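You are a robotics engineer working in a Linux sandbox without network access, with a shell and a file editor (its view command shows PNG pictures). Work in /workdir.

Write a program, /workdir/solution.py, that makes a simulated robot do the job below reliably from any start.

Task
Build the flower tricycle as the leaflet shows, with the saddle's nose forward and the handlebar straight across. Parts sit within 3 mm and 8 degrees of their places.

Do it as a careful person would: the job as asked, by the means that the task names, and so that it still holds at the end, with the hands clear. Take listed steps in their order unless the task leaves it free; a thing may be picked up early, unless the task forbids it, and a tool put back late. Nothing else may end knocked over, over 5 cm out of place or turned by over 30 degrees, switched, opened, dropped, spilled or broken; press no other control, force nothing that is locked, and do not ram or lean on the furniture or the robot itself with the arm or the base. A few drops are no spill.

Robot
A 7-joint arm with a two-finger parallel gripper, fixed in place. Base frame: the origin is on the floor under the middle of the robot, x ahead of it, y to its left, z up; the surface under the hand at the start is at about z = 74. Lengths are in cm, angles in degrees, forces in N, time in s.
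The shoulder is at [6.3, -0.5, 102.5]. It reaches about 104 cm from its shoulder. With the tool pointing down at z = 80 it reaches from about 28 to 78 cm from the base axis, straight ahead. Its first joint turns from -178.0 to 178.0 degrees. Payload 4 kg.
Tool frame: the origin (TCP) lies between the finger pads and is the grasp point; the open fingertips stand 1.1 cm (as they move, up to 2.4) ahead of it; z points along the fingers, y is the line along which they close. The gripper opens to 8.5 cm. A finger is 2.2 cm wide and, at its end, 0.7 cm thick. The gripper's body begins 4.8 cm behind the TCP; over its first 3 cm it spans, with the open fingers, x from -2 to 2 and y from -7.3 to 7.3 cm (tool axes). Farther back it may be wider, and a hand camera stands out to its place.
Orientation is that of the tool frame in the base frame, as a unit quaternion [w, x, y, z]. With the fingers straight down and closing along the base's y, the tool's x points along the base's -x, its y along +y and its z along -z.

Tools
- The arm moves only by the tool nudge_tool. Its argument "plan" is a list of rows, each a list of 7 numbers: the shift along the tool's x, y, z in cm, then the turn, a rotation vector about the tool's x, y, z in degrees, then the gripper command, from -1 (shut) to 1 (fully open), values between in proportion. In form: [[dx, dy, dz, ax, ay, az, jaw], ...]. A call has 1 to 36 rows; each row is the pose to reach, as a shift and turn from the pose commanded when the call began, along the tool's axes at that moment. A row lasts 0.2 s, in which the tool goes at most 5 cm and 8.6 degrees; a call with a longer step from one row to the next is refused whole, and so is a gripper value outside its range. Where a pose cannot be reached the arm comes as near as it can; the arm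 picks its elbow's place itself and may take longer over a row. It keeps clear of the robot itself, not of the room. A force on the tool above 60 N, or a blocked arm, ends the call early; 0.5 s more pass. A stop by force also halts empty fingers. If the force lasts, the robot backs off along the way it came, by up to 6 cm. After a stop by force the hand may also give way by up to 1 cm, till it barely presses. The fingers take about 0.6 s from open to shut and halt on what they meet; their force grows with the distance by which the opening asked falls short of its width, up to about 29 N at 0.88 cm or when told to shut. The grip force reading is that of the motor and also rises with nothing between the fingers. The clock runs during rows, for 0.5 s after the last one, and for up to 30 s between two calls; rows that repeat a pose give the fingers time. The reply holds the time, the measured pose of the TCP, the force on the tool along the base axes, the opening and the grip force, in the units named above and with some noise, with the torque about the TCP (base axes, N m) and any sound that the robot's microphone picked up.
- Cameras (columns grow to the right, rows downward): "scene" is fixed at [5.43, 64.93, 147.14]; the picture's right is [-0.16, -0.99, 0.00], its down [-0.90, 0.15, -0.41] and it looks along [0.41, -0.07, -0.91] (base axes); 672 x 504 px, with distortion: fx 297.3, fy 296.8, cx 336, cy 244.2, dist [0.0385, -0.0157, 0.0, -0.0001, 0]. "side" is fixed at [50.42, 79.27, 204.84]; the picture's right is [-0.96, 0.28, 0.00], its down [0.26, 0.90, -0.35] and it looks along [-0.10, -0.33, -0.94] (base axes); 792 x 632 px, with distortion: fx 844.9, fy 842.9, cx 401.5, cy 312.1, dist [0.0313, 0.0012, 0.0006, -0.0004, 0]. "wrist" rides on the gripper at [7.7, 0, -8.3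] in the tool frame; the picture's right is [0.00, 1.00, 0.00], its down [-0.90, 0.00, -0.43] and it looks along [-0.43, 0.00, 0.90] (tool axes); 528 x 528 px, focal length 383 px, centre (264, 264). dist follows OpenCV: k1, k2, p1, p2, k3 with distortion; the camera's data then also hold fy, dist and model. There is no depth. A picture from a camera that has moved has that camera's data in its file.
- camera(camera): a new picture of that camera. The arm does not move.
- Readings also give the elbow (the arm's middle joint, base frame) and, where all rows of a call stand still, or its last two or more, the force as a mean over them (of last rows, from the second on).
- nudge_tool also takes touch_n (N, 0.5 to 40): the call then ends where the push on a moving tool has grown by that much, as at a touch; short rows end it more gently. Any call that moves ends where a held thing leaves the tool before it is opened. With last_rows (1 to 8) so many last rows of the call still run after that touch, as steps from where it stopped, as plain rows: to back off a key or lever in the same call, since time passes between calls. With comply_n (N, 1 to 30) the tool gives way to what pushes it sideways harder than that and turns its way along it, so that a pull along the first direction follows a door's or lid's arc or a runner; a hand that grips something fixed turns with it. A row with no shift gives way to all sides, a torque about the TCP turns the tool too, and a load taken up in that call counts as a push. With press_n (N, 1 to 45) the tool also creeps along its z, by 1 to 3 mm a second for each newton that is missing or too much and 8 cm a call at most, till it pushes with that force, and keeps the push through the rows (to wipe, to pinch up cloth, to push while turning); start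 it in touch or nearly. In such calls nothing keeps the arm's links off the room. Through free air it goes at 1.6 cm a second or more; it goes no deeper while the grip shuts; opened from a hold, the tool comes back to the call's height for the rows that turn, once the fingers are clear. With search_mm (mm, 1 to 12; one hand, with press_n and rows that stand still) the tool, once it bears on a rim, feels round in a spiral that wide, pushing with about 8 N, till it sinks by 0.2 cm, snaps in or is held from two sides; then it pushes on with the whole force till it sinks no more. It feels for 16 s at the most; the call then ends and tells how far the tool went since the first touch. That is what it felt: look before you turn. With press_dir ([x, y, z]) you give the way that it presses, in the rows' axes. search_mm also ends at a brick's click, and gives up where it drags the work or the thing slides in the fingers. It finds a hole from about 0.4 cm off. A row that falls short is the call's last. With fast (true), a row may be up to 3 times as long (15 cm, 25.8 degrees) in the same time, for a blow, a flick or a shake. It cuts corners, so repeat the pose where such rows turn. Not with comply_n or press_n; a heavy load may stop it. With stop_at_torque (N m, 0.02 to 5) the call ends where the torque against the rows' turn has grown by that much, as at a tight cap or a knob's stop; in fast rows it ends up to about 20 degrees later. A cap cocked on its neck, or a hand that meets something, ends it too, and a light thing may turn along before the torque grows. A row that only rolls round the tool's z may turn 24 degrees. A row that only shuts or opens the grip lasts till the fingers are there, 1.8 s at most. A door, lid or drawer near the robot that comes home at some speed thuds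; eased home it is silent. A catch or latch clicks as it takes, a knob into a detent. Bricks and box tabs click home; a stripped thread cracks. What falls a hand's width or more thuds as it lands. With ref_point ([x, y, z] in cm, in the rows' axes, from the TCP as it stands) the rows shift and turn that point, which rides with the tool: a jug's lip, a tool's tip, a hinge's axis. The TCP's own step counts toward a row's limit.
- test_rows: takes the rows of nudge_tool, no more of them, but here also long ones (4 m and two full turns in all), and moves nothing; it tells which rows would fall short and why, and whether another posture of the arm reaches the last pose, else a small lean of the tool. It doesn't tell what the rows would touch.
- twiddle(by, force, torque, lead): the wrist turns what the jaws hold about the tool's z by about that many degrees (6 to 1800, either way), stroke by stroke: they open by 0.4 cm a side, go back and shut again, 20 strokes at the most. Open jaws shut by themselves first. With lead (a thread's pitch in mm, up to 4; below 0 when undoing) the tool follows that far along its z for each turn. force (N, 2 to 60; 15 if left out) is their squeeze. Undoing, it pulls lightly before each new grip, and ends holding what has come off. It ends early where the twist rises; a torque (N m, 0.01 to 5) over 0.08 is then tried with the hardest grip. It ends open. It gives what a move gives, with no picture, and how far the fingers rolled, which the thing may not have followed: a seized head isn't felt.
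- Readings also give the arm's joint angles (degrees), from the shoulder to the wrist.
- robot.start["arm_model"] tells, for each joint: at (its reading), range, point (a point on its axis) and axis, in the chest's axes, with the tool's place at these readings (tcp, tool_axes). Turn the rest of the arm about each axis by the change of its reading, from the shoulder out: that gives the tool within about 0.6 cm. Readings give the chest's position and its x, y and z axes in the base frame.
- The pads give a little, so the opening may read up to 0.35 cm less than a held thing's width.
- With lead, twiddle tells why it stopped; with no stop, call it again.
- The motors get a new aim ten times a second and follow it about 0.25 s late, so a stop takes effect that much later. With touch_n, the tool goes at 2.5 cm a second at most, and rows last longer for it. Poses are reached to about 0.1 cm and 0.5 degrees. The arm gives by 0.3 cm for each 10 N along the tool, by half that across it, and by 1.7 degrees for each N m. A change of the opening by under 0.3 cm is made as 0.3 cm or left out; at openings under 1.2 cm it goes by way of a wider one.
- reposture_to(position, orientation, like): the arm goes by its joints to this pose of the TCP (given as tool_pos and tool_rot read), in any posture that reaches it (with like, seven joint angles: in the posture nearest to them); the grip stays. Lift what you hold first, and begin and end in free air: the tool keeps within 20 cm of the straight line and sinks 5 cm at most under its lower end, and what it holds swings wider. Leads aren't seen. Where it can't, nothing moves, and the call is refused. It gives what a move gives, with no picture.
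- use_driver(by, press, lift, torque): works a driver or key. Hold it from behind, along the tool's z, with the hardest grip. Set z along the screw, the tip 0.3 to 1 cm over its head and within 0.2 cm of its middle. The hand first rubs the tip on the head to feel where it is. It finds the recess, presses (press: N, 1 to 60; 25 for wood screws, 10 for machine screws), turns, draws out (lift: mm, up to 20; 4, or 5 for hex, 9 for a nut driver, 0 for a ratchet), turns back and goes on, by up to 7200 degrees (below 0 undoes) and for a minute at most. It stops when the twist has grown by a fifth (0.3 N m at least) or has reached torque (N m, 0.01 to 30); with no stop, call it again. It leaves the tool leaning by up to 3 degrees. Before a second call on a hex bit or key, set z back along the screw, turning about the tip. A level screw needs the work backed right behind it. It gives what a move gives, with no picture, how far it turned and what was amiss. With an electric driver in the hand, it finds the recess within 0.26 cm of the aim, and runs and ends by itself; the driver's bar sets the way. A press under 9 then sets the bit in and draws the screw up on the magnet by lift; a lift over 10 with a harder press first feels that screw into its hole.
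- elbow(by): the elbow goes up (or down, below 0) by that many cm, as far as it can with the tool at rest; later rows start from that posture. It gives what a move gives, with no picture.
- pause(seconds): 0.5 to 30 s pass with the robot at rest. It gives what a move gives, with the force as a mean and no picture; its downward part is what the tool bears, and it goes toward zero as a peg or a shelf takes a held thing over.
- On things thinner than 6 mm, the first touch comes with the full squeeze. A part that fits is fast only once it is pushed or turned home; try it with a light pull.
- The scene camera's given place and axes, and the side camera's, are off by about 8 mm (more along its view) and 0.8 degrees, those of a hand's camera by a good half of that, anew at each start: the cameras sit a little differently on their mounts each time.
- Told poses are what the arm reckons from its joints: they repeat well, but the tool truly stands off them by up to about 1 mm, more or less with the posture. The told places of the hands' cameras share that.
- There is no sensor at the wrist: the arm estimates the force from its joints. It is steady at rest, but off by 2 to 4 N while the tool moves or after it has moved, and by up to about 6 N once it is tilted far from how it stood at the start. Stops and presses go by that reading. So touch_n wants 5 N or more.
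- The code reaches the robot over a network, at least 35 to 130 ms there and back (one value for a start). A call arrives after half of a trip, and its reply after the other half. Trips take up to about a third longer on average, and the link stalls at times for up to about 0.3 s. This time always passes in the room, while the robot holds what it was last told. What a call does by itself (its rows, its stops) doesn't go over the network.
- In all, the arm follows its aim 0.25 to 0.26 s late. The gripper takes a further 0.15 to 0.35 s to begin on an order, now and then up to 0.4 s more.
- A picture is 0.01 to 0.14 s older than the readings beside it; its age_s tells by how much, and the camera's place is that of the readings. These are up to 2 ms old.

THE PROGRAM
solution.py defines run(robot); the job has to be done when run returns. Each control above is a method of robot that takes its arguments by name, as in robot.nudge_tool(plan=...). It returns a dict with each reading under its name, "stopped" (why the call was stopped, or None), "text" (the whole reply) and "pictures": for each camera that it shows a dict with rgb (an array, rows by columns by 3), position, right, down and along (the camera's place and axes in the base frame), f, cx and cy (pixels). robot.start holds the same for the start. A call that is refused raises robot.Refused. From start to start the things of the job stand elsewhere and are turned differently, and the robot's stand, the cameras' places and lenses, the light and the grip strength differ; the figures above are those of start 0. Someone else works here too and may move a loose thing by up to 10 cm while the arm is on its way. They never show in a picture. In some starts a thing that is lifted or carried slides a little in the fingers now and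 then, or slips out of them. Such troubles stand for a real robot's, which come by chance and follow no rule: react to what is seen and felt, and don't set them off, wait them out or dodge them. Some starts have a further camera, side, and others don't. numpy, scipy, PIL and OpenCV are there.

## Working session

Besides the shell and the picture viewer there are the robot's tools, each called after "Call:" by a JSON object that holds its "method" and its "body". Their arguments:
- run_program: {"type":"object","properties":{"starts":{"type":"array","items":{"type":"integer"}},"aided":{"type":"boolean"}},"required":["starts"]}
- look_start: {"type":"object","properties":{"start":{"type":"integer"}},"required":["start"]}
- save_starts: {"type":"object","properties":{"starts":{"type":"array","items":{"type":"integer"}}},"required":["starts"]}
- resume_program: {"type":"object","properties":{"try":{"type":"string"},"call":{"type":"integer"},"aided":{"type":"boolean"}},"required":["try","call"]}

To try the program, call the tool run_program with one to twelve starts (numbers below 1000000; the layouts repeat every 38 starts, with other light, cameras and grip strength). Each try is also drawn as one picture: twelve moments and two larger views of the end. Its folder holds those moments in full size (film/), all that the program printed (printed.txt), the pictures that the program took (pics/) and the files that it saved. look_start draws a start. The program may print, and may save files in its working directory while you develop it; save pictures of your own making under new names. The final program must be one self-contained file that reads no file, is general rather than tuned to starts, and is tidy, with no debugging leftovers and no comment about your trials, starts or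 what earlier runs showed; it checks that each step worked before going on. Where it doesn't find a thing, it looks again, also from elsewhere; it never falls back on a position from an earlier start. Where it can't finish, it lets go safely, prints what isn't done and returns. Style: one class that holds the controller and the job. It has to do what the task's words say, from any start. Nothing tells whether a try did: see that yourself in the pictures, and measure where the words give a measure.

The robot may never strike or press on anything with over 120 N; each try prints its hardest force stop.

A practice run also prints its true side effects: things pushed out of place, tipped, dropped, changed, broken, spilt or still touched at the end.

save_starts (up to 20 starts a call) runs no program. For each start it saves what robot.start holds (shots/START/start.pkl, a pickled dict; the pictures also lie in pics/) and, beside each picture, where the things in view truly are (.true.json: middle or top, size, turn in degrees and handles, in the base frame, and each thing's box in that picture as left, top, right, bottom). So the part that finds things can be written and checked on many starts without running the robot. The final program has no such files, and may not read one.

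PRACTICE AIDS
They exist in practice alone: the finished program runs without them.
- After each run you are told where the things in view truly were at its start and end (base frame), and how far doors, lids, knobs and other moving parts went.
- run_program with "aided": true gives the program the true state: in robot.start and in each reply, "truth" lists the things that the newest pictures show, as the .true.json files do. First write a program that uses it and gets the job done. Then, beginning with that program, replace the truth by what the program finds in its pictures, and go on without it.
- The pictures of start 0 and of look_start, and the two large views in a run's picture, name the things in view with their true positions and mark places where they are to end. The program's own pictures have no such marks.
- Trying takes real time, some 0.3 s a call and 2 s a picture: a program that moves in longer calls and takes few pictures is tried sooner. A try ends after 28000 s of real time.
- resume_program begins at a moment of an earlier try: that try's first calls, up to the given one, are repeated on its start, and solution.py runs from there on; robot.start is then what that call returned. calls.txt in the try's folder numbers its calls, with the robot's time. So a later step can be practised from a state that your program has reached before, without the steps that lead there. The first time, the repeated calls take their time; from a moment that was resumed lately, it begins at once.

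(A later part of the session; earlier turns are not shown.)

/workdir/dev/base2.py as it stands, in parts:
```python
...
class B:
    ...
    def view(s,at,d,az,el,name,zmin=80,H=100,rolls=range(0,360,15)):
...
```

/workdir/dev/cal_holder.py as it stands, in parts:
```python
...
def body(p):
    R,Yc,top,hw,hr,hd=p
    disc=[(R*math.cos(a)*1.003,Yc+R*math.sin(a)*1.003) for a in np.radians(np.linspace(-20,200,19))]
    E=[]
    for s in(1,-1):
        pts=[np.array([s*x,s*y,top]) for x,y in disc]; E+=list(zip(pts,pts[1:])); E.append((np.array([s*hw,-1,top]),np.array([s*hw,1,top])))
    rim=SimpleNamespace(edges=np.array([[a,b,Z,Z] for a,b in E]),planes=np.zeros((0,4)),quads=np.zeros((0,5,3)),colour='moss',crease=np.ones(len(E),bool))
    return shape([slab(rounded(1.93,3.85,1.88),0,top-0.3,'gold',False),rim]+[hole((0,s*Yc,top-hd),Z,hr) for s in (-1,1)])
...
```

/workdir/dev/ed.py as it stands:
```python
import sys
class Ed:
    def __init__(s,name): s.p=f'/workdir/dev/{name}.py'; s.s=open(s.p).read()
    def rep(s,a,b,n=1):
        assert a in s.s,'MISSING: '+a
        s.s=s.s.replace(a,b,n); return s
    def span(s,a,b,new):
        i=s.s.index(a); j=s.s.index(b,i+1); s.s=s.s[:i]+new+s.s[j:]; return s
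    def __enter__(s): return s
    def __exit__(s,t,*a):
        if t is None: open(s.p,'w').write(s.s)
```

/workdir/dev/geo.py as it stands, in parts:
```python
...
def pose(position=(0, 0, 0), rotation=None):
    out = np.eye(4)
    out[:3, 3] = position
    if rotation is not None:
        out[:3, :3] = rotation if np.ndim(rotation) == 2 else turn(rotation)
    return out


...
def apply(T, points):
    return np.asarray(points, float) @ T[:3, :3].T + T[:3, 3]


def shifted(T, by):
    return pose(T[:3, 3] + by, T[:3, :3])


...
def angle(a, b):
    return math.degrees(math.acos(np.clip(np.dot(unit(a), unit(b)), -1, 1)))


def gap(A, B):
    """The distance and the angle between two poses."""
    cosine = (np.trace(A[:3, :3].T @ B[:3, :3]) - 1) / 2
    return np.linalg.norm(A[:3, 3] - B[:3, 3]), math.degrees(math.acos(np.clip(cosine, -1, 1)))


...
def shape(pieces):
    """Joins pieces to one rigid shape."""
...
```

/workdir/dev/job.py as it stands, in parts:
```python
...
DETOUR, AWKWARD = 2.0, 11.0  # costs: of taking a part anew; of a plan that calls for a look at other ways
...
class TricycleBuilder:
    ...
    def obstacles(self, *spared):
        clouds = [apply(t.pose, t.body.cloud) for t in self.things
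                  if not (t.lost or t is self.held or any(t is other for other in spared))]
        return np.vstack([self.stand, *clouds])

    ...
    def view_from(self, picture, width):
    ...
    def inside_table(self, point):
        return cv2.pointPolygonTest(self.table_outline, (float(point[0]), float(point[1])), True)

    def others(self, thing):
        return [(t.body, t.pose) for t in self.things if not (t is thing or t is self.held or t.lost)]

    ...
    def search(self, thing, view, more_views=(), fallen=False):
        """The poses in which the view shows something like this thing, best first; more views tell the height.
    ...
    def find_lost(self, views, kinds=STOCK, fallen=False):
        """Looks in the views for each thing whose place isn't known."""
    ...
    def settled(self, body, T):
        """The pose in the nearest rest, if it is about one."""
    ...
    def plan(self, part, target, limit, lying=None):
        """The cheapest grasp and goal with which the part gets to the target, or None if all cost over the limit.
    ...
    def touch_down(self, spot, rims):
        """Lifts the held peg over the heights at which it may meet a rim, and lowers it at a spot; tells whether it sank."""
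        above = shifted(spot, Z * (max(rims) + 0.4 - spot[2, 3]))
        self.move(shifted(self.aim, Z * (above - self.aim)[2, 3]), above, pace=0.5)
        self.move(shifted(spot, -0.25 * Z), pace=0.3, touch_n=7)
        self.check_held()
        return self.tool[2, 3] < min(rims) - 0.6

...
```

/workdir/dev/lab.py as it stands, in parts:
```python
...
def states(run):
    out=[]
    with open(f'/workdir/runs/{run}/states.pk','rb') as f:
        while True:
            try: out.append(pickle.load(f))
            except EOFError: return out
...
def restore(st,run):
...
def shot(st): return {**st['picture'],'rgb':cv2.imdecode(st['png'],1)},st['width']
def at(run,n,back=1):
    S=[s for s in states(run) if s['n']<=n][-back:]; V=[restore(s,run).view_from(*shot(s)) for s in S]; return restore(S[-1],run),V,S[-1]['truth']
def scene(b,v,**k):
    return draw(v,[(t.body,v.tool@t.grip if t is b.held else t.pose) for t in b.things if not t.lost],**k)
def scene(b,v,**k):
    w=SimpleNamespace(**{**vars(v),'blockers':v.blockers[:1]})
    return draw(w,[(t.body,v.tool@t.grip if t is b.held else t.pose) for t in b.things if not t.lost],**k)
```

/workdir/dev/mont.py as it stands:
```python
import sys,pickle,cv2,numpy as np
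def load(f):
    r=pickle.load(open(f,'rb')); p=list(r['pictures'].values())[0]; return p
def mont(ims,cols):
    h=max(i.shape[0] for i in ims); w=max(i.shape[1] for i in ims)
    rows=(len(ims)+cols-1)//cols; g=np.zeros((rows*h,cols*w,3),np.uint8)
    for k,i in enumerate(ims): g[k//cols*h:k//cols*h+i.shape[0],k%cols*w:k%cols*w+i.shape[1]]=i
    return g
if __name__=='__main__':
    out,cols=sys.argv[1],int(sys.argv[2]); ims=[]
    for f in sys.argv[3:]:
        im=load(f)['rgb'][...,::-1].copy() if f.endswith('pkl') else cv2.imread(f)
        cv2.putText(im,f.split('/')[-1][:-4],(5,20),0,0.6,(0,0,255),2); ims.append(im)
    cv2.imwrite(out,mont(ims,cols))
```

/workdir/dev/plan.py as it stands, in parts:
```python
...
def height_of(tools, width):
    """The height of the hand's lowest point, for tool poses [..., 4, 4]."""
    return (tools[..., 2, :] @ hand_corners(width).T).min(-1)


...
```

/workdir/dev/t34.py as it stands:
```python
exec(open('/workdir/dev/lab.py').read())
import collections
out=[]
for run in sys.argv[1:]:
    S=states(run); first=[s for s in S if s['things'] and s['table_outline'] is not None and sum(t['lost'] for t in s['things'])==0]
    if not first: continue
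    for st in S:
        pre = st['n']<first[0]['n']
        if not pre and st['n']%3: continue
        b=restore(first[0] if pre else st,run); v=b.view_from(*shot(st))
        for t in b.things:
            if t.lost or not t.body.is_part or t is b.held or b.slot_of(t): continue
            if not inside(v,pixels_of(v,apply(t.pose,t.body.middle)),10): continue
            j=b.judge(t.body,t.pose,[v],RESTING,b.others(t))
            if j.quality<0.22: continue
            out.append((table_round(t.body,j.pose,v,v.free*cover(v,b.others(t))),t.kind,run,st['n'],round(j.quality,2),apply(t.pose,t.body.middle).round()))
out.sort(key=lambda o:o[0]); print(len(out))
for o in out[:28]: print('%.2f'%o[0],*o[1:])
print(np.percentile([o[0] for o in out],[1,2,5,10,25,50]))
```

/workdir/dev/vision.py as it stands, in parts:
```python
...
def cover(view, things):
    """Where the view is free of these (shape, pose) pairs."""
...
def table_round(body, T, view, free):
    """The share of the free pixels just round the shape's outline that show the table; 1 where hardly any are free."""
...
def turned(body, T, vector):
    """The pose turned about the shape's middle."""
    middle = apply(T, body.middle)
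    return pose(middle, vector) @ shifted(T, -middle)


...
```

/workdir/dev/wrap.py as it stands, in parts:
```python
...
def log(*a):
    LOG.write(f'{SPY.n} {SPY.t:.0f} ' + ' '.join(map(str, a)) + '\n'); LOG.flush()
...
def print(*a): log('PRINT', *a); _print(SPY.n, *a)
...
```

```bash
cd /workdir; export OMP_NUM_THREADS=1 OPENBLAS_NUM_THREADS=1; rm -f /tmp/v.png; python3 - <<'E'
exec(open('/workdir/dev/lab.py').read())
ims=[];ms=[]
for run,n in (('030_start167',48),('030_start203',90),('029_start156',222)):
    b,V,_=at(run,n); v=V[-1]; ims.append(scene(b,v,scale=0.8,name=str(n),step=6)); ms.append(cv2.resize(np.dstack([v.colours['table']]*3),ims[-1].shape[:2]))
cv2.imwrite('/tmp/v.png',np.vstack([np.hstack(ims),np.hstack(ms)]))
E
```

```text
(no output)
```

View /tmp/v.png

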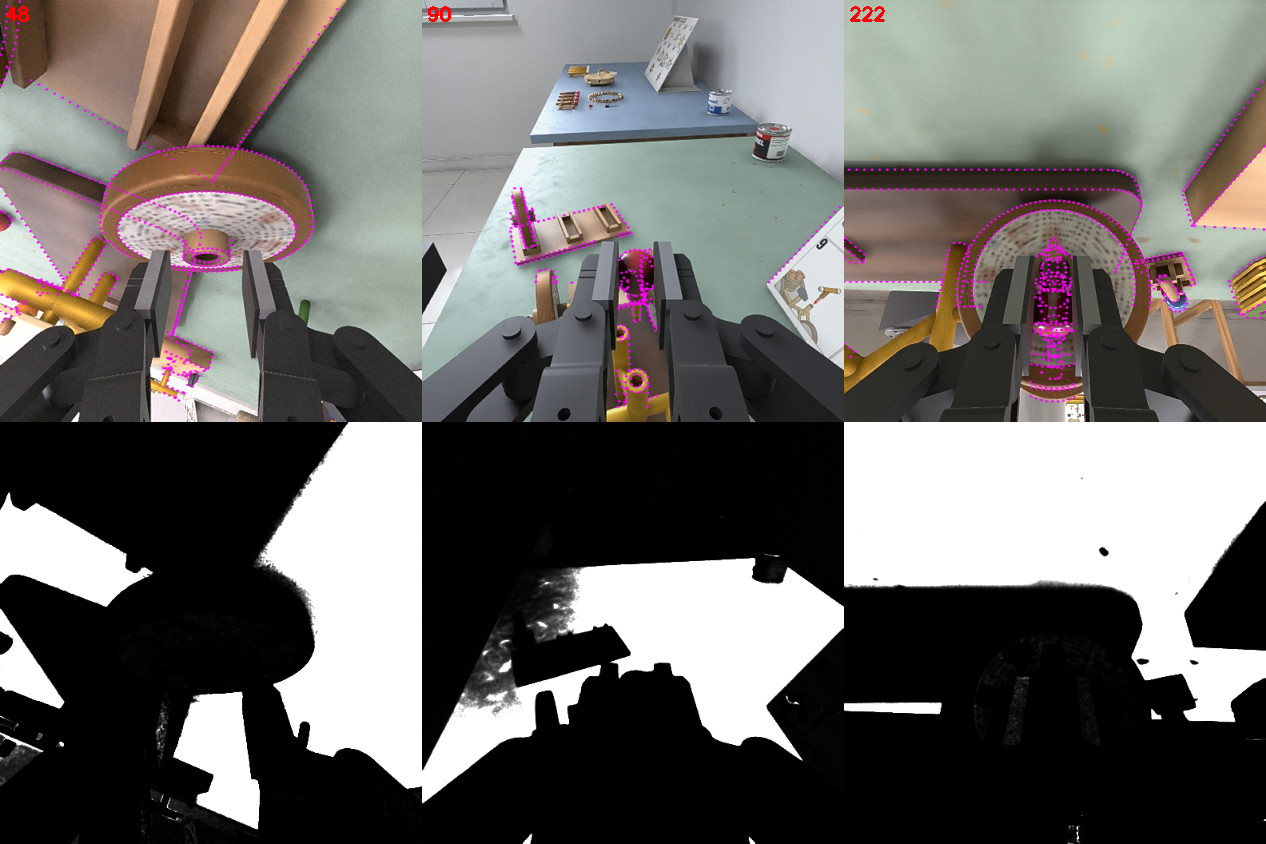

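```bash
cd /workdir/dev; python3 - <<'E'
from ed import Ed
with Ed('vision') as e:
    e.span('def table_round(','def turned(','''def ground_round(body, T, view, others):
    """The share of table and wood in the picture just round a shape's outline; 1 where the view can't tell."""
    sight = apply(T, body.middle) - view.camera[:3, 3]
    away = cv2.distanceTransform(cover(view, [(body, T)]), cv2.DIST_L2, 3) * np.linalg.norm(sight) / view.focal
    band = (away > 0.3) & (away < 0.9)
    shown = band & (view.free * cover(view, others) > 0)
    if angle(sight, -Z) > 55 or shown.sum() <= 0.3 * band.sum():
        return 1.0
    return np.mean(np.maximum.reduce([view.colours[colour][shown] for colour in ('table', 'wood', 'walnut')]) > 100)


''')
with Ed('job') as e:
    e.rep('''        found = [f for f in found if f.quality > 0.22 and (not body.is_part or self.inside_table(f.pose[:3, 3]) > 0.5)
                 and all(np.linalg.norm(apply(f.pose, body.middle) - p) > 0.6 * body.radius for p in places)]
        return sorted(found, key=self.credit, reverse=True)
''','''        found = [f for f in found if f.quality > 0.22 and (not body.is_part or self.could_lie(thing, f.pose, view))
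                 and all(np.linalg.norm(apply(f.pose, body.middle) - p) > 0.6 * body.radius for p in places)]
        return sorted(found, key=self.credit, reverse=True)

    def could_lie(self, part, T, view):
        """Whether a part could be at this pose: borne by the table or a known thing, and no mere mark on a strange one."""
        own = apply(T, part.body.cloud)
        borne = (self.settled(part.body, T) is not None or own[:, 2].min() < self.table + 0.8
                 or cKDTree(self.obstacles(part)).query(own)[0].min() < 1)
        return borne and self.inside_table(T[:3, 3]) > 0.5 and ground_round(part.body, T, view, self.others(part)) > 0.15
''')
    e.rep('''        if found.colour * found.agreement < 0.2:
            thing.lost = True''','''        if found.colour * found.agreement < 0.2 or body.is_part and not self.could_lie(thing, found.pose, views[-1]):
            thing.lost = True''')
    e.rep('''            distance, swing = gap(part.pose, plan.lying)
            if (distance > 7 + 2 * near or swing > 20 or height_of(part.pose @ grasp, width) < self.table
''','''            if (gap(part.pose, earlier)[0] > (2.5 if near else 7) or gap(part.pose, plan.lying)[1] > 20
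                    or height_of(part.pose @ grasp, width) < self.table
''')
E
sed -i 's/table_round(t.body,j.pose,v,v.free\*cover(v,b.others(t)))/ground_round(t.body,j.pose,v,b.others(t))*(1 if b.could_lie(t,j.pose,v) else -1)/; s/out\[:28\]/out[:14]/' t34.py
cd ..; export OMP_NUM_THREADS=1 OPENBLAS_NUM_THREADS=1; (python3 dev/t34.py $(ls runs | grep "^030\|^026\|^024") > /tmp/a.txt 2>&1 &  python3 dev/t34.py $(ls runs | grep "^029\|^027\|^025") > /tmp/b.txt 2>&1; wait); cat /tmp/a.txt /tmp/b.txt
```

```text
1478
-0.02 pin 030_start203 240 0.47 [91. 47. 80.]
-0.02 pin 030_start203 153 0.5 [86. 45. 81.]
-0.01 pin 030_start203 141 0.51 [85. 46. 80.]
-0.01 pin 030_start203 195 0.42 [90. 48. 80.]
0.24 wheel 030_start169 42 0.48 [10. 46. 79.]
0.27 wheel 030_start169 17 0.56 [10. 46. 79.]
0.34 wheel 030_start164 153 0.51 [28. 21. 79.]
0.45 wheel 030_start169 14 0.56 [10. 46. 79.]
0.47 wheel 030_start164 24 0.54 [28. 21. 79.]
0.50 wheel 030_start169 11 0.61 [10. 46. 79.]
0.52 pin 026_start51 13 0.75 [ 24. -13.  75.]
0.56 pin 026_start92 20 0.42 [64. 29. 77.]
0.57 pin 024_start63 72 0.54 [56.  1. 75.]
0.58 holder 026_start74 141 0.36 [59. -4. 76.]
[0.583 0.755 0.884 0.939 0.98  1.   ]
1633
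0.47 wheel 025_start70 48 0.68 [ 7. 40. 79.]
0.49 wheel 029_start162 42 0.58 [16. 51. 79.]
0.57 pin 027_start92 20 0.41 [64. 29. 77.]
0.58 rose 025_start68 4 0.55 [40.  9. 76.]
0.59 rose 027_start77 294 0.39 [28. 32. 76.]
0.61 saddle 029_start162 99 0.25 [55.  5. 75.]
0.63 holder 029_start162 99 0.54 [56.  1. 76.]
0.63 rose 029_start162 171 0.66 [40.  6. 76.]
0.63 saddle 027_start92 24 0.23 [74.  9. 76.]
0.64 saddle 027_start92 26 0.28 [74.  9. 76.]
0.64 pin 029_start160 81 0.48 [40.  2. 75.]
0.64 wheel 027_start77 72 0.82 [ 7. 59. 79.]
0.64 rose 027_start77 297 0.7 [28. 32. 76.]
0.64 rose 029_start162 117 0.54 [40.  6. 76.]
[0.673 0.752 0.853 0.914 0.977 1.   ]
```

```bash
cd /workdir; sh dev/L 030_start212 150 185 150 | grep -v "^[0-9]* glance" | grep -v "locate frame\| nud \| rep \|ELBOW\| elb \|LOW"; sh dev/L 030_start212 425 530 150 | grep -v "^[0-9]* glance" | grep -v "locate frame [23]\| rep \|ELBOW\| elb \|LOW" | grep -v " nud [0-9]* \["
```

```text
151 PLAN right linchpin to head tube cost 6.9 w 1.58 -8 83 cpu 1
155 locate pin 1 moved [-2.46,0.12,-0.01,0.01,0.08,-0.47] err [0.09,0.04,0.04] tilt 90/90
157 locate pin 2 moved [-0.33,0.03,-0.0,0.0,0.04,0.27] err [0.06,-0.03,0.04] tilt 90/90
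157 PRINT right linchpin: the pin lies otherwise than planned for
161 EXAMINED pin [32.8,52.09,74.84] err [0.03,-0.08,0.04] tilt 90/90 settled True cpu 0
161 PLAN right linchpin to table cost 7.0 w 1.58 -15 -15 cpu 6
163 locate pin 1 moved [-1.17,0.13,-0.0,-0.0,-0.01,0.81] err [0.16,-0.05,0.04] tilt 90/90
163 PRINT right linchpin: the pin lies otherwise than planned for
165 EXAMINED pin [31.26,52.27,74.84] err [0.08,-0.0,0.04] tilt 90/90 settled True cpu 0
165 PLAN right linchpin to table cost 10.4 w 1.58 37 38 cpu 6
167 locate pin 1 moved [-2.62,0.32,-0.0,-0.0,-0.0,1.48] err [0.07,0.02,0.04] tilt 90/90
167 PRINT right linchpin: the pin lies otherwise than planned for
173 EXAMINED pin [23.38,51.52,72.79] err [-1.35,0.18,-1.81] tilt 43/90 settled False cpu 3
173 PLAN NONE
179 EXAMINED pin [22.14,49.26,74.85] err [0.76,-0.11,0.05] tilt 90/90 settled True cpu 4
179 PLAN right linchpin to table cost 18.9 w 4.0 -15 -15 cpu 9
179 PLAN right linchpin to table cost 18.9 w 4.0 -15 -15 cpu 9
181 locate pin 1 moved [-0.66,0.11,-0.0,-0.0,-0.02,-0.72] err [0.11,0.0,0.05] tilt 90/90
183 locate pin 2 moved [-0.02,-0.01,0.01,0.0,0.04,0.07] err [0.09,-0.0,0.05] tilt 90/90
427 locate frame 1 moved [0.02,-0.01,0.0,-0.11,-0.05,-0.09] err [0.06,-0.1,0.05] tilt 0/0
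427 MOUNTED head tube 1 True [-0.01,0.01,0.05,0.47] err [0.01,-0.06,0.06] tilt 0/0
427 PLAN saddle to saddle cost 1.4 w 3.1 0 0 cpu 1
432 MOUNTED head tube 1 True [0.0,0.01,-0.05,0.7] err [0.02,-0.06,-0.04] tilt 1/0
434 MOUNTED head tube 2 True [0.0,0.02,-0.02,1.21] err [0.03,-0.06,-0.01] tilt 1/0
435 nud 11 {'touch_n': 9} [37.09,34.1,89.51] F[-0.4,-1.1,0.9] w 4.25 0.2 
442 locate frame 1 moved [-0.03,0.09,0.0,0.2,0.09,-0.01] err [0.03,-0.01,0.05] tilt 0/0
442 grip saddle [0.0,-0.02,0.02,-0.41,-0.17,-2.19] err [-0.09,-0.02,-0.04] tilt 1/2
444 grip saddle [-0.01,0.0,0.01,-0.22,-0.23,-0.35] err [-0.05,-0.08,-0.03] tilt 0/2
446 grip saddle [-0.01,0.0,0.01,-0.06,0.43,0.1] err [-0.02,-0.07,-0.02] tilt 0/2
448 nud 10 {'touch_n': 8} [31.85,36.61,89.19] F[-0.6,-0.5,0.9] w 3.12 21.6 stopped in row 5: TOUCH
449 locate frame 1 moved [0.02,0.01,0.0,0.01,-0.0,-0.0] err [0.06,-0.01,0.06] tilt 0/0
449 grip saddle [0.01,-0.01,-0.01,0.58,0.89,0.22] err [-0.1,-0.01,-0.0] tilt 1/3
450 PRINT saddle: the saddle did not go in
450 PLAN saddle to saddle cost 0.0 w 3.1 -2 -1 cpu 0
453 locate frame 1 moved [0.0,-0.03,-0.01,-0.02,-0.05,0.01] err [0.06,-0.04,0.05] tilt 0/0
453 grip saddle [-0.01,0.01,-0.01,-0.29,-0.51,0.17] err [-0.07,-0.06,-0.04] tilt 1/2
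455 grip saddle [-0.01,0.01,0.01,-0.27,-0.36,-0.48] err [-0.1,-0.05,-0.02] tilt 0/2
457 grip saddle [-0.01,0.01,0.01,-0.34,0.28,-0.06] err [-0.07,-0.03,-0.1] tilt 1/3
459 nud 10 {'touch_n': 8} [31.92,36.53,89.23] F[-1.4,-0.9,0.0] w 3.12 22.1 stopped in row 4: TOUCH
461 nud 10 {'touch_n': 7} [31.72,36.53,87.53] F[-0.5,0.3,-0.4] w 3.12 22.0 stopped in row 9: TOUCH
463 nud 10 {'touch_n': 7} [31.64,36.56,87.72] F[1.1,0.7,0.1] w 3.12 22.1 stopped in row 10: TOUCH
465 nud 10 {'touch_n': 7} [32.7,36.48,87.27] F[3.7,1.2,2.3] w 3.12 22.1 
467 nud 10 {'touch_n': 7} [32.83,36.27,87.06] F[-1.2,0.5,1.2] w 3.12 21.8 
469 nud 10 {'touch_n': 7} [31.92,37.16,89.24] F[-1.1,0.7,2.2] w 3.12 22.4 stopped in row 4: TOUCH
471 nud 10 {'touch_n': 7} [31.82,36.64,89.25] F[0.3,0.3,1.6] w 3.12 21.7 stopped in row 4: TOUCH
473 nud 10 {'touch_n': 7} [32.46,36.95,87.28] F[-0.6,0.2,3.0] w 3.12 21.6 stopped in row 10: TOUCH
475 nud 10 {'touch_n': 7} [32.62,37.06,87.27] F[-0.6,-0.6,1.5] w 3.12 21.8 stopped in row 10: TOUCH
477 nud 10 {'touch_n': 7} [31.18,36.94,89.21] F[0.6,-0.8,0.8] w 3.12 21.6 stopped in row 5: TOUCH
479 nud 10 {'touch_n': 7} [31.72,36.34,89.21] F[-0.6,-0.7,2.3] w 3.12 21.6 stopped in row 4: TOUCH
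481 nud 10 {'touch_n': 7} [31.73,37.18,89.23] F[0.7,-0.7,2.6] w 3.12 22.0 stopped in row 4: TOUCH
483 nud 10 {'touch_n': 7} [31.32,36.51,88.13] F[3.1,0.4,-0.2] w 3.12 22.2 stopped in row 7: TOUCH
485 nud 10 {'touch_n': 7} [30.68,36.39,89.2] F[0.9,-0.4,-0.1] w 3.12 21.5 stopped in row 4: TOUCH
487 nud 10 {'touch_n': 7} [31.24,36.49,88.01] F[0.7,0.2,0.0] w 3.12 22.3 stopped in row 8: TOUCH
488 locate frame 1 moved [-0.37,-0.08,-0.0,0.0,0.02,0.11] err [0.09,-0.01,0.05] tilt 0/0
488 grip saddle [-0.0,-0.0,-0.01,-0.36,1.79,0.12] err [-0.16,-0.03,-0.11] tilt 2/5
489 PRINT saddle: the saddle did not go in
489 PLAN NONE
492 nud 36 {'touch_n': 7} [37.63,51.75,79.67] F[0.1,-1.5,0.5] w 3.12 21.9 
493 nud 3 {'touch_n': 7} [37.6,51.75,78.65] F[1.0,-0.1,0.4] w 3.12 21.4 
495 PLAN saddle to saddle cost 1.7 w 3.1 2 -2 cpu 1
499 locate saddle 1 moved [-1.38,-2.45,0.12,72.17,-50.26,-2.45] err [0.02,-0.04,0.04] tilt 90/90
499 PRINT saddle: the saddle lies otherwise than planned for
501 EXAMINED saddle [36.93,50.25,76.04] err [0.02,-0.04,0.04] tilt 90/90 settled True cpu 1
501 PLAN saddle to table cost 7.9 w 3.1 0 0 cpu 28
503 locate saddle 1 moved [-0.0,0.02,0.0,0.01,-0.0,-0.01] err [0.02,-0.01,0.04] tilt 90/90
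505 locate saddle 2 moved [0.01,0.01,0.01,-0.06,-0.05,0.15] err [0.03,-0.0,0.05] tilt 90/90
506 nud 11 {'touch_n': 9} [36.22,49.29,76.92] F[-1.0,-1.3,0.2] w 4.25 0.0 
515 grip saddle [0.0,-0.05,-0.02,-1.48,0.09,-0.15] err [0.01,-0.01,0.05] tilt 90/90
517 nud 5 {'touch_n': 7} [37.1,52.83,76.9] F[1.1,-0.2,2.6] w 3.12 23.2 
519 PLAN saddle to head tube cost 7.2 w 3.1 -15 75 cpu 1
523 locate saddle 1 moved [0.03,0.05,-0.02,0.3,0.04,0.02] err [0.03,0.05,0.04] tilt 90/90
525 locate saddle 2 moved [-0.02,-0.0,0.0,-0.08,-0.06,0.21] err [0.01,0.04,0.04] tilt 90/90
526 nud 11 {'touch_n': 9} [37.08,53.08,76.82] F[0.3,-0.9,0.5] w 4.2 0.1 
```

```bash
cd /workdir; python3 - <<'E'
import glob,re
import numpy as np
for f in sorted(glob.glob('runs/02[3-79]*/log.txt')+glob.glob('runs/030*/log.txt')):
    L=[l for l in open(f) if 'PICTURE' not in l]
    for i,l in enumerate(L):
        m=re.search(r'PLAN .* linchpin to table cost \S+ w (\S+) (\S+) (\S+)',l)
        if not m: continue
        seg=[]
        for k in L[i+1:]:
            if 'PLAN' in k or 'PRINT' in k: break
            seg.append(k)
        t=[k for k in seg if "touch_n': 7" in k]
        if not t or 'PRINT' in k: continue
        g=[k for k in seg if 'grip pin' in k][-1]
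        nxt=[k for k in L[i+1+len(seg):] if 'locate pin' in k][:2]
        mv=[np.hypot(*eval(re.search(r'moved (\[[^]]*\])',k).group(1))[:2]) for k in nxt]
        dt=[int(k.split()[1]) for k in [t[-1]]+nxt]
        print(f[5:17],m.group(1),m.group(3),'moved %.1f %.2f'%tuple(mv),'dt',np.diff(dt),re.search(r'err \S+',g).group(0),re.search(r' e\S+ F\S+',t[-1]).group(0),'TOUCH' in t[-1])
E
```

```text
023_start59/ 1.58 0 moved 1.4 0.30 dt [9 2] err [-0.31,0.22,-0.13]  e[0.02,-0.02,0.01] F[0.8,0.0,1.3] False
023_start60/ 1.58 -8 moved 2.3 0.27 dt [17  3] err [-0.06,0.01,0.02]  e[-0.03,0.03,-0.03] F[-0.5,-0.3,0.1] False
024_start54/ 3.99 0 moved 0.1 0.02 dt [13  2] err [-0.01,-0.02,0.07]  e[0.01,-0.02,-0.01] F[1.9,1.4,-0.8] False
024_start64/ 3.99 0 moved 0.1 0.04 dt [13  3] err [0.06,0.0,-0.01]  e[0.0,0.02,0.01] F[-0.1,0.7,0.7] False
025_start63/ 1.58 0 moved 0.1 0.04 dt [16  2] err [-0.04,0.04,0.02]  e[0.01,-0.06,-0.05] F[-0.3,-0.3,0.9] False
025_start67/ 1.58 23 moved 2.6 0.31 dt [18  2] err [0.08,-0.07,0.02]  e[0.02,0.0,0.01] F[-1.1,0.7,2.0] False
025_start72/ 1.58 7 moved 3.3 2.95 dt [23 31] err [0.09,0.05,0.04]  e[0.03,0.05,0.01] F[0.1,-1.5,-0.3] False
026_start51/ 1.58 22 moved 1.5 0.30 dt [11  2] err [-0.02,-0.11,0.04]  e[-0.05,0.0,-0.0] F[0.7,-0.1,2.5] False
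026_start74/ 1.9 -8 moved 0.1 0.04 dt [19  2] err [-0.1,0.06,0.11]  e[0.05,0.01,0.02] F[0.7,-0.6,1.1] False
026_start75/ 3.99 8 moved 0.1 0.06 dt [20  2] err [-0.0,-0.0,-0.03]  e[-0.01,0.02,0.03] F[-2.4,-0.3,0.9] False
026_start92/ 3.99 0 moved 0.0 0.05 dt [14  3] err [0.08,0.03,0.1]  e[0.0,-0.04,0.03] F[0.6,0.3,2.0] False
027_start105 1.58 22 moved 2.7 0.27 dt [18  2] err [0.1,-0.0,0.0]  e[-0.0,0.02,-0.03] F[-0.6,0.4,1.8] False
027_start76/ 1.58 15 moved 1.4 0.30 dt [12  2] err [0.06,-0.01,0.01]  e[0.07,0.03,0.06] F[1.5,2.0,-0.6] False
027_start76/ 1.58 -8 moved 2.2 0.20 dt [16  2] err [-0.05,0.0,-0.0]  e[0.02,0.01,-0.04] F[0.9,0.4,-1.4] False
027_start77/ 1.58 15 moved 0.5 0.02 dt [10  3] err [0.07,-0.13,-0.0]  e[0.04,0.03,-0.0] F[1.8,-0.9,0.8] False
027_start92/ 3.99 0 moved 0.1 0.07 dt [13  2] err [0.08,0.08,-0.03]  e[0.05,-0.0,0.03] F[-0.2,1.3,-0.4] False
029_start155 3.99 -8 moved 1.8 0.33 dt [13  2] err [0.0,-0.08,0.0]  e[0.03,0.02,-0.01] F[-0.7,-0.5,0.7] False
029_start156 1.58 8 moved 3.3 1.88 dt [22 24] err [0.13,0.09,-0.07]  e[-0.04,-0.03,-0.01] F[1.0,0.2,0.6] False
029_start158 1.58 0 moved 0.1 0.17 dt [11  2] err [0.08,-0.04,-0.06]  e[0.01,-0.05,-0.01] F[-0.2,-1.9,1.8] False
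029_start160 1.58 0 moved 2.7 0.32 dt [19  2] err [0.02,-0.07,0.03]  e[-0.03,0.03,-0.03] F[0.6,0.3,0.2] False
029_start161 1.58 -7 moved 2.3 0.31 dt [17  2] err [0.02,-0.05,0.07]  e[0.02,0.01,0.03] F[-1.8,-0.7,0.0] False
029_start161 1.58 8 moved 1.5 0.30 dt [11  2] err [0.02,-0.06,0.05]  e[0.01,0.01,0.01] F[0.2,0.4,0.8] False
029_start162 3.99 -8 moved 1.8 0.60 dt [12  3] err [0.06,-0.01,0.13]  e[0.01,-0.01,-0.02] F[-0.9,-1.8,0.0] False
029_start162 1.58 15 moved 0.1 0.10 dt [10  2] err [0.08,-0.02,0.19]  e[-0.02,0.06,0.01] F[-1.2,-2.9,0.5] False
030_start167 3.99 0 moved 1.7 0.39 dt [12  2] err [-0.04,-0.03,0.08]  e[0.03,0.0,-0.02] F[0.1,0.1,1.9] False
030_start183 3.99 0 moved 2.9 0.31 dt [20  3] err [0.03,0.06,0.03]  e[-0.03,-0.04,0.01] F[0.1,0.2,-0.6] False
030_start203 1.58 -8 moved 0.0 0.03 dt [16  2] err [-0.04,-0.11,0.05]  e[0.01,-0.0,-0.0] F[-2.3,-0.4,1.9] False
030_start211 1.58 0 moved 1.2 0.37 dt [10  2] err [0.03,0.01,0.25]  e[0.02,-0.0,0.13] F[0.8,-0.9,5.1] False
030_start212 1.58 -8 moved 2.5 0.33 dt [17  2] err [0.11,-0.01,0.04]  e[0.02,0.02,-0.01] F[-0.3,0.0,0.4] False
030_start212 4.0 -15 moved 1.5 0.32 dt [11  2] err [-0.03,-0.09,0.0]  e[0.01,0.01,0.01] F[0.2,-0.5,-0.3] False
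```

```bash
cd /workdir/dev; python3 - <<'E'
from ed import Ed
with Ed('job') as e:
    e.rep("self.touch_down(shifted(spot, 0.35 * out), rims)","self.touch_down(shifted(spot, 0.55 * out), rims)")
    e.rep('''        own = apply(T, part.body.cloud)
        borne = (self.settled(part.body, T) is not None or own[:, 2].min() < self.table + 0.8
                 or cKDTree(self.obstacles(part)).query(own)[0].min() < 1)
''','''        own = apply(T, part.body.cloud)
        height = own[:, 2].min() - self.table
        borne = height > -0.8 and (height < 0.8 or self.settled(part.body, T) is not None
                                   or cKDTree(self.obstacles(part)).query(own)[0].min() < 1)
''')
    e.rep('''                costs += [0.6 * onward.cost if onward else (2 + unchanged) * AWKWARD] * len(body.alike)
''','''                cost = 0.6 * onward.cost if onward else (2 + unchanged) * AWKWARD
                costs += [cost + (self.rolling_cost(part, T) if part.kind == 'pin' else 0)] * len(body.alike)
''')
    e.rep('''    def aside_of(self, part):''','''    def rolling_cost(self, part, T):
        """The cost of how near to other things or to the table's edge a part that lies on its side may roll."""
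        course = (T[:3, 3] + np.outer([-7, -3.5, 3.5, 7], np.cross(T[:3, 2], Z)))[:, :2]
        room = min(*cKDTree(self.obstacles(part)[:, :2]).query(course)[0], *[self.inside_table(p) - 4 for p in course])
        return 0.5 * max(0, 8 - room)

    def aside_of(self, part):''')
E
cd ..; export OMP_NUM_THREADS=1 OPENBLAS_NUM_THREADS=1; python3 - <<'E'
exec(open('/workdir/dev/lab.py').read())
# survey of 203 again, with the new checks
run='030_start203'; S=states(run)
b=restore([s for s in S if s['n']>=23][0],run)
for t in b.things:
    if t.kind!='frame': t.lost=True
V=[b.view_from(*shot(s)) for s in S if s['n']<=8]
b.find_lost(V); print([(t.kind,'LOST' if t.lost else apply(t.pose,t.body.middle).round(1).tolist()) for t in b.things])
# put-down of 212
run='030_start212'
b,V,_=at(run,140); print(b.held and b.held.kind)
t=time.time(); p=b.plan(b.held,b.aside_of(b.held),50.0); print(time.time()-t,p.cost,p.goal.round(2))
E
```

```text
[('leaflet', [75.6, -13.8, 87.3]), ('frame', [45.1, -7.4, 80.5]), ('block', [52.0, -38.0, 75.2]), ('holder', [32.7, -38.7, 75.7]), ('handlebar', [56.0, -44.7, 77.5]), ('wheel', [31.8, 19.3, 79.1]), ('wheel', [38.0, 21.3, 79.1]), ('wheel', [44.2, 23.6, 79.1]), ('rack', [38.0, 21.5, 75.0]), ('axle', [30.2, -29.9, 76.1]), ('rest', [29.6, -29.9, 75.1]), ('rose', [66.2, -39.8, 76.2]), ('rose', [31.6, -47.9, 76.2]), ('pin', [25.9, -38.3, 74.8]), ('pin', [24.3, -12.8, 74.8]), ('saddle', [28.0, -23.9, 76.1])]
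NoneTraceback (most recent call last):
  File "<stdin>", line 12, in <module>
  File "job.py", line 773, in aside_of
    slot = next(step for step in self.steps if step.kind == part.kind and not step.part)
  File "job.py", line 773, in <genexpr>
    slot = next(step for step in self.steps if step.kind == part.kind and not step.part)
                                                            ^^^^^^^^^
AttributeError: 'NoneType' object has no attribute 'kind'
```

```bash
cd /workdir; ls dev runs | head -120; cat dev/make.sh; wc -l dev/*.py solution.py
```

```text
dev:
L
S
base.py
base2.py
boot.py
cal.py
cal_axle.py
cal_fing.py
cal_fing2.py
cal_frame.py
cal_holder.py
cal_parts.py
cal_strip.py
cal_strip2.py
clean_028.txt
e1.py
e2.py
ed.py
geo.py
geo_old.py
job.py
kin.py
lab.py
label.py
label2.py
make.sh
mkframes.py
mkgrips.py
models.py
mont.py
palette.py
plan.py
resume.py
t1.py
t10.py
t11.py
t12.py
t13.py
t14.py
t15.py
t16.py
t17.py
t18.py
t19.py
t2.py
t20.py
t21.py
t22.py
t23.py
t24.py
t25.py
t26.py
t27.py
t28.py
t29.py
t3.py
t30.py
t31.py
t32.py
t33.py
t34.py
t4.py
t5.py
t6.py
t7.py
t8.py
t8b.py
t9.py
tail.py
train.py
v.py
vision.py
wrap.py
wrap_r.py
z.py

runs:
003_start11
004_start11
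005_start11
006_start11
007_start2
007_start9
008_start2
008_start8
009_start0
009_start1
009_start10
009_start12
009_start13
009_start14
009_start16
009_start18
009_start19
009_start25
009_start28
009_start33
010_start17
010_start18
011_start17
011_start18
012_start11
012_start18
013_start11
013_start18
014_start11
015_start11
016_start11
017_start0
017_start28
017_start33
018_start0
018_start33
019_start1
019_start13
019_start14
019_start19
019_start2
019_start33
cd /workdir/dev; cat geo.py kin.py models.py palette.py vision.py plan.py job.py ${1:-wrap.py} > ../solution.py; python3 -m py_compile ../solution.py; rm -rf ../__pycache__; wc -l ../solution.py
    91 dev/base.py
    46 dev/base2.py
    13 dev/boot.py
    74 dev/cal.py
    29 dev/cal_axle.py
    18 dev/cal_fing.py
    43 dev/cal_fing2.py
    40 dev/cal_frame.py
    32 dev/cal_holder.py
    79 dev/cal_parts.py
    15 dev/cal_strip.py
    16 dev/cal_strip2.py
    17 dev/e1.py
    33 dev/e2.py
    11 dev/ed.py
   223 dev/geo.py
   206 dev/geo_old.py
  1177 dev/job.py
   121 dev/kin.py
    69 dev/lab.py
    37 dev/label.py
    14 dev/label2.py
    13 dev/mkframes.py
    19 dev/mkgrips.py
   249 dev/models.py
    14 dev/mont.py
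    25 dev/palette.py
   148 dev/plan.py
    11 dev/resume.py
     7 dev/t1.py
    14 dev/t10.py
    10 dev/t11.py
     8 dev/t12.py
     5 dev/t13.py
    12 dev/t14.py
    19 dev/t15.py
    13 dev/t16.py
    22 dev/t17.py
    25 dev/t18.py
    11 dev/t19.py
     9 dev/t2.py
    13 dev/t20.py
    20 dev/t21.py
    16 dev/t22.py
    14 dev/t23.py
    12 dev/t24.py
    11 dev/t25.py
    28 dev/t26.py
    24 dev/t27.py
    27 dev/t28.py
    45 dev/t29.py
     7 dev/t3.py
    24 dev/t30.py
    16 dev/t31.py
    29 dev/t32.py
    28 dev/t33.py
    19 dev/t34.py
     2 dev/t4.py
    31 dev/t5.py
    38 dev/t6.py
    17 dev/t7.py
    12 dev/t8.py
    14 dev/t8b.py
    10 dev/t9.py
     4 dev/tail.py
    34 dev/train.py
     8 dev/v.py
   326 dev/vision.py
   100 dev/wrap.py
    77 dev/wrap_r.py
     9 dev/z.py
  2343 solution.py
  6396 total
```

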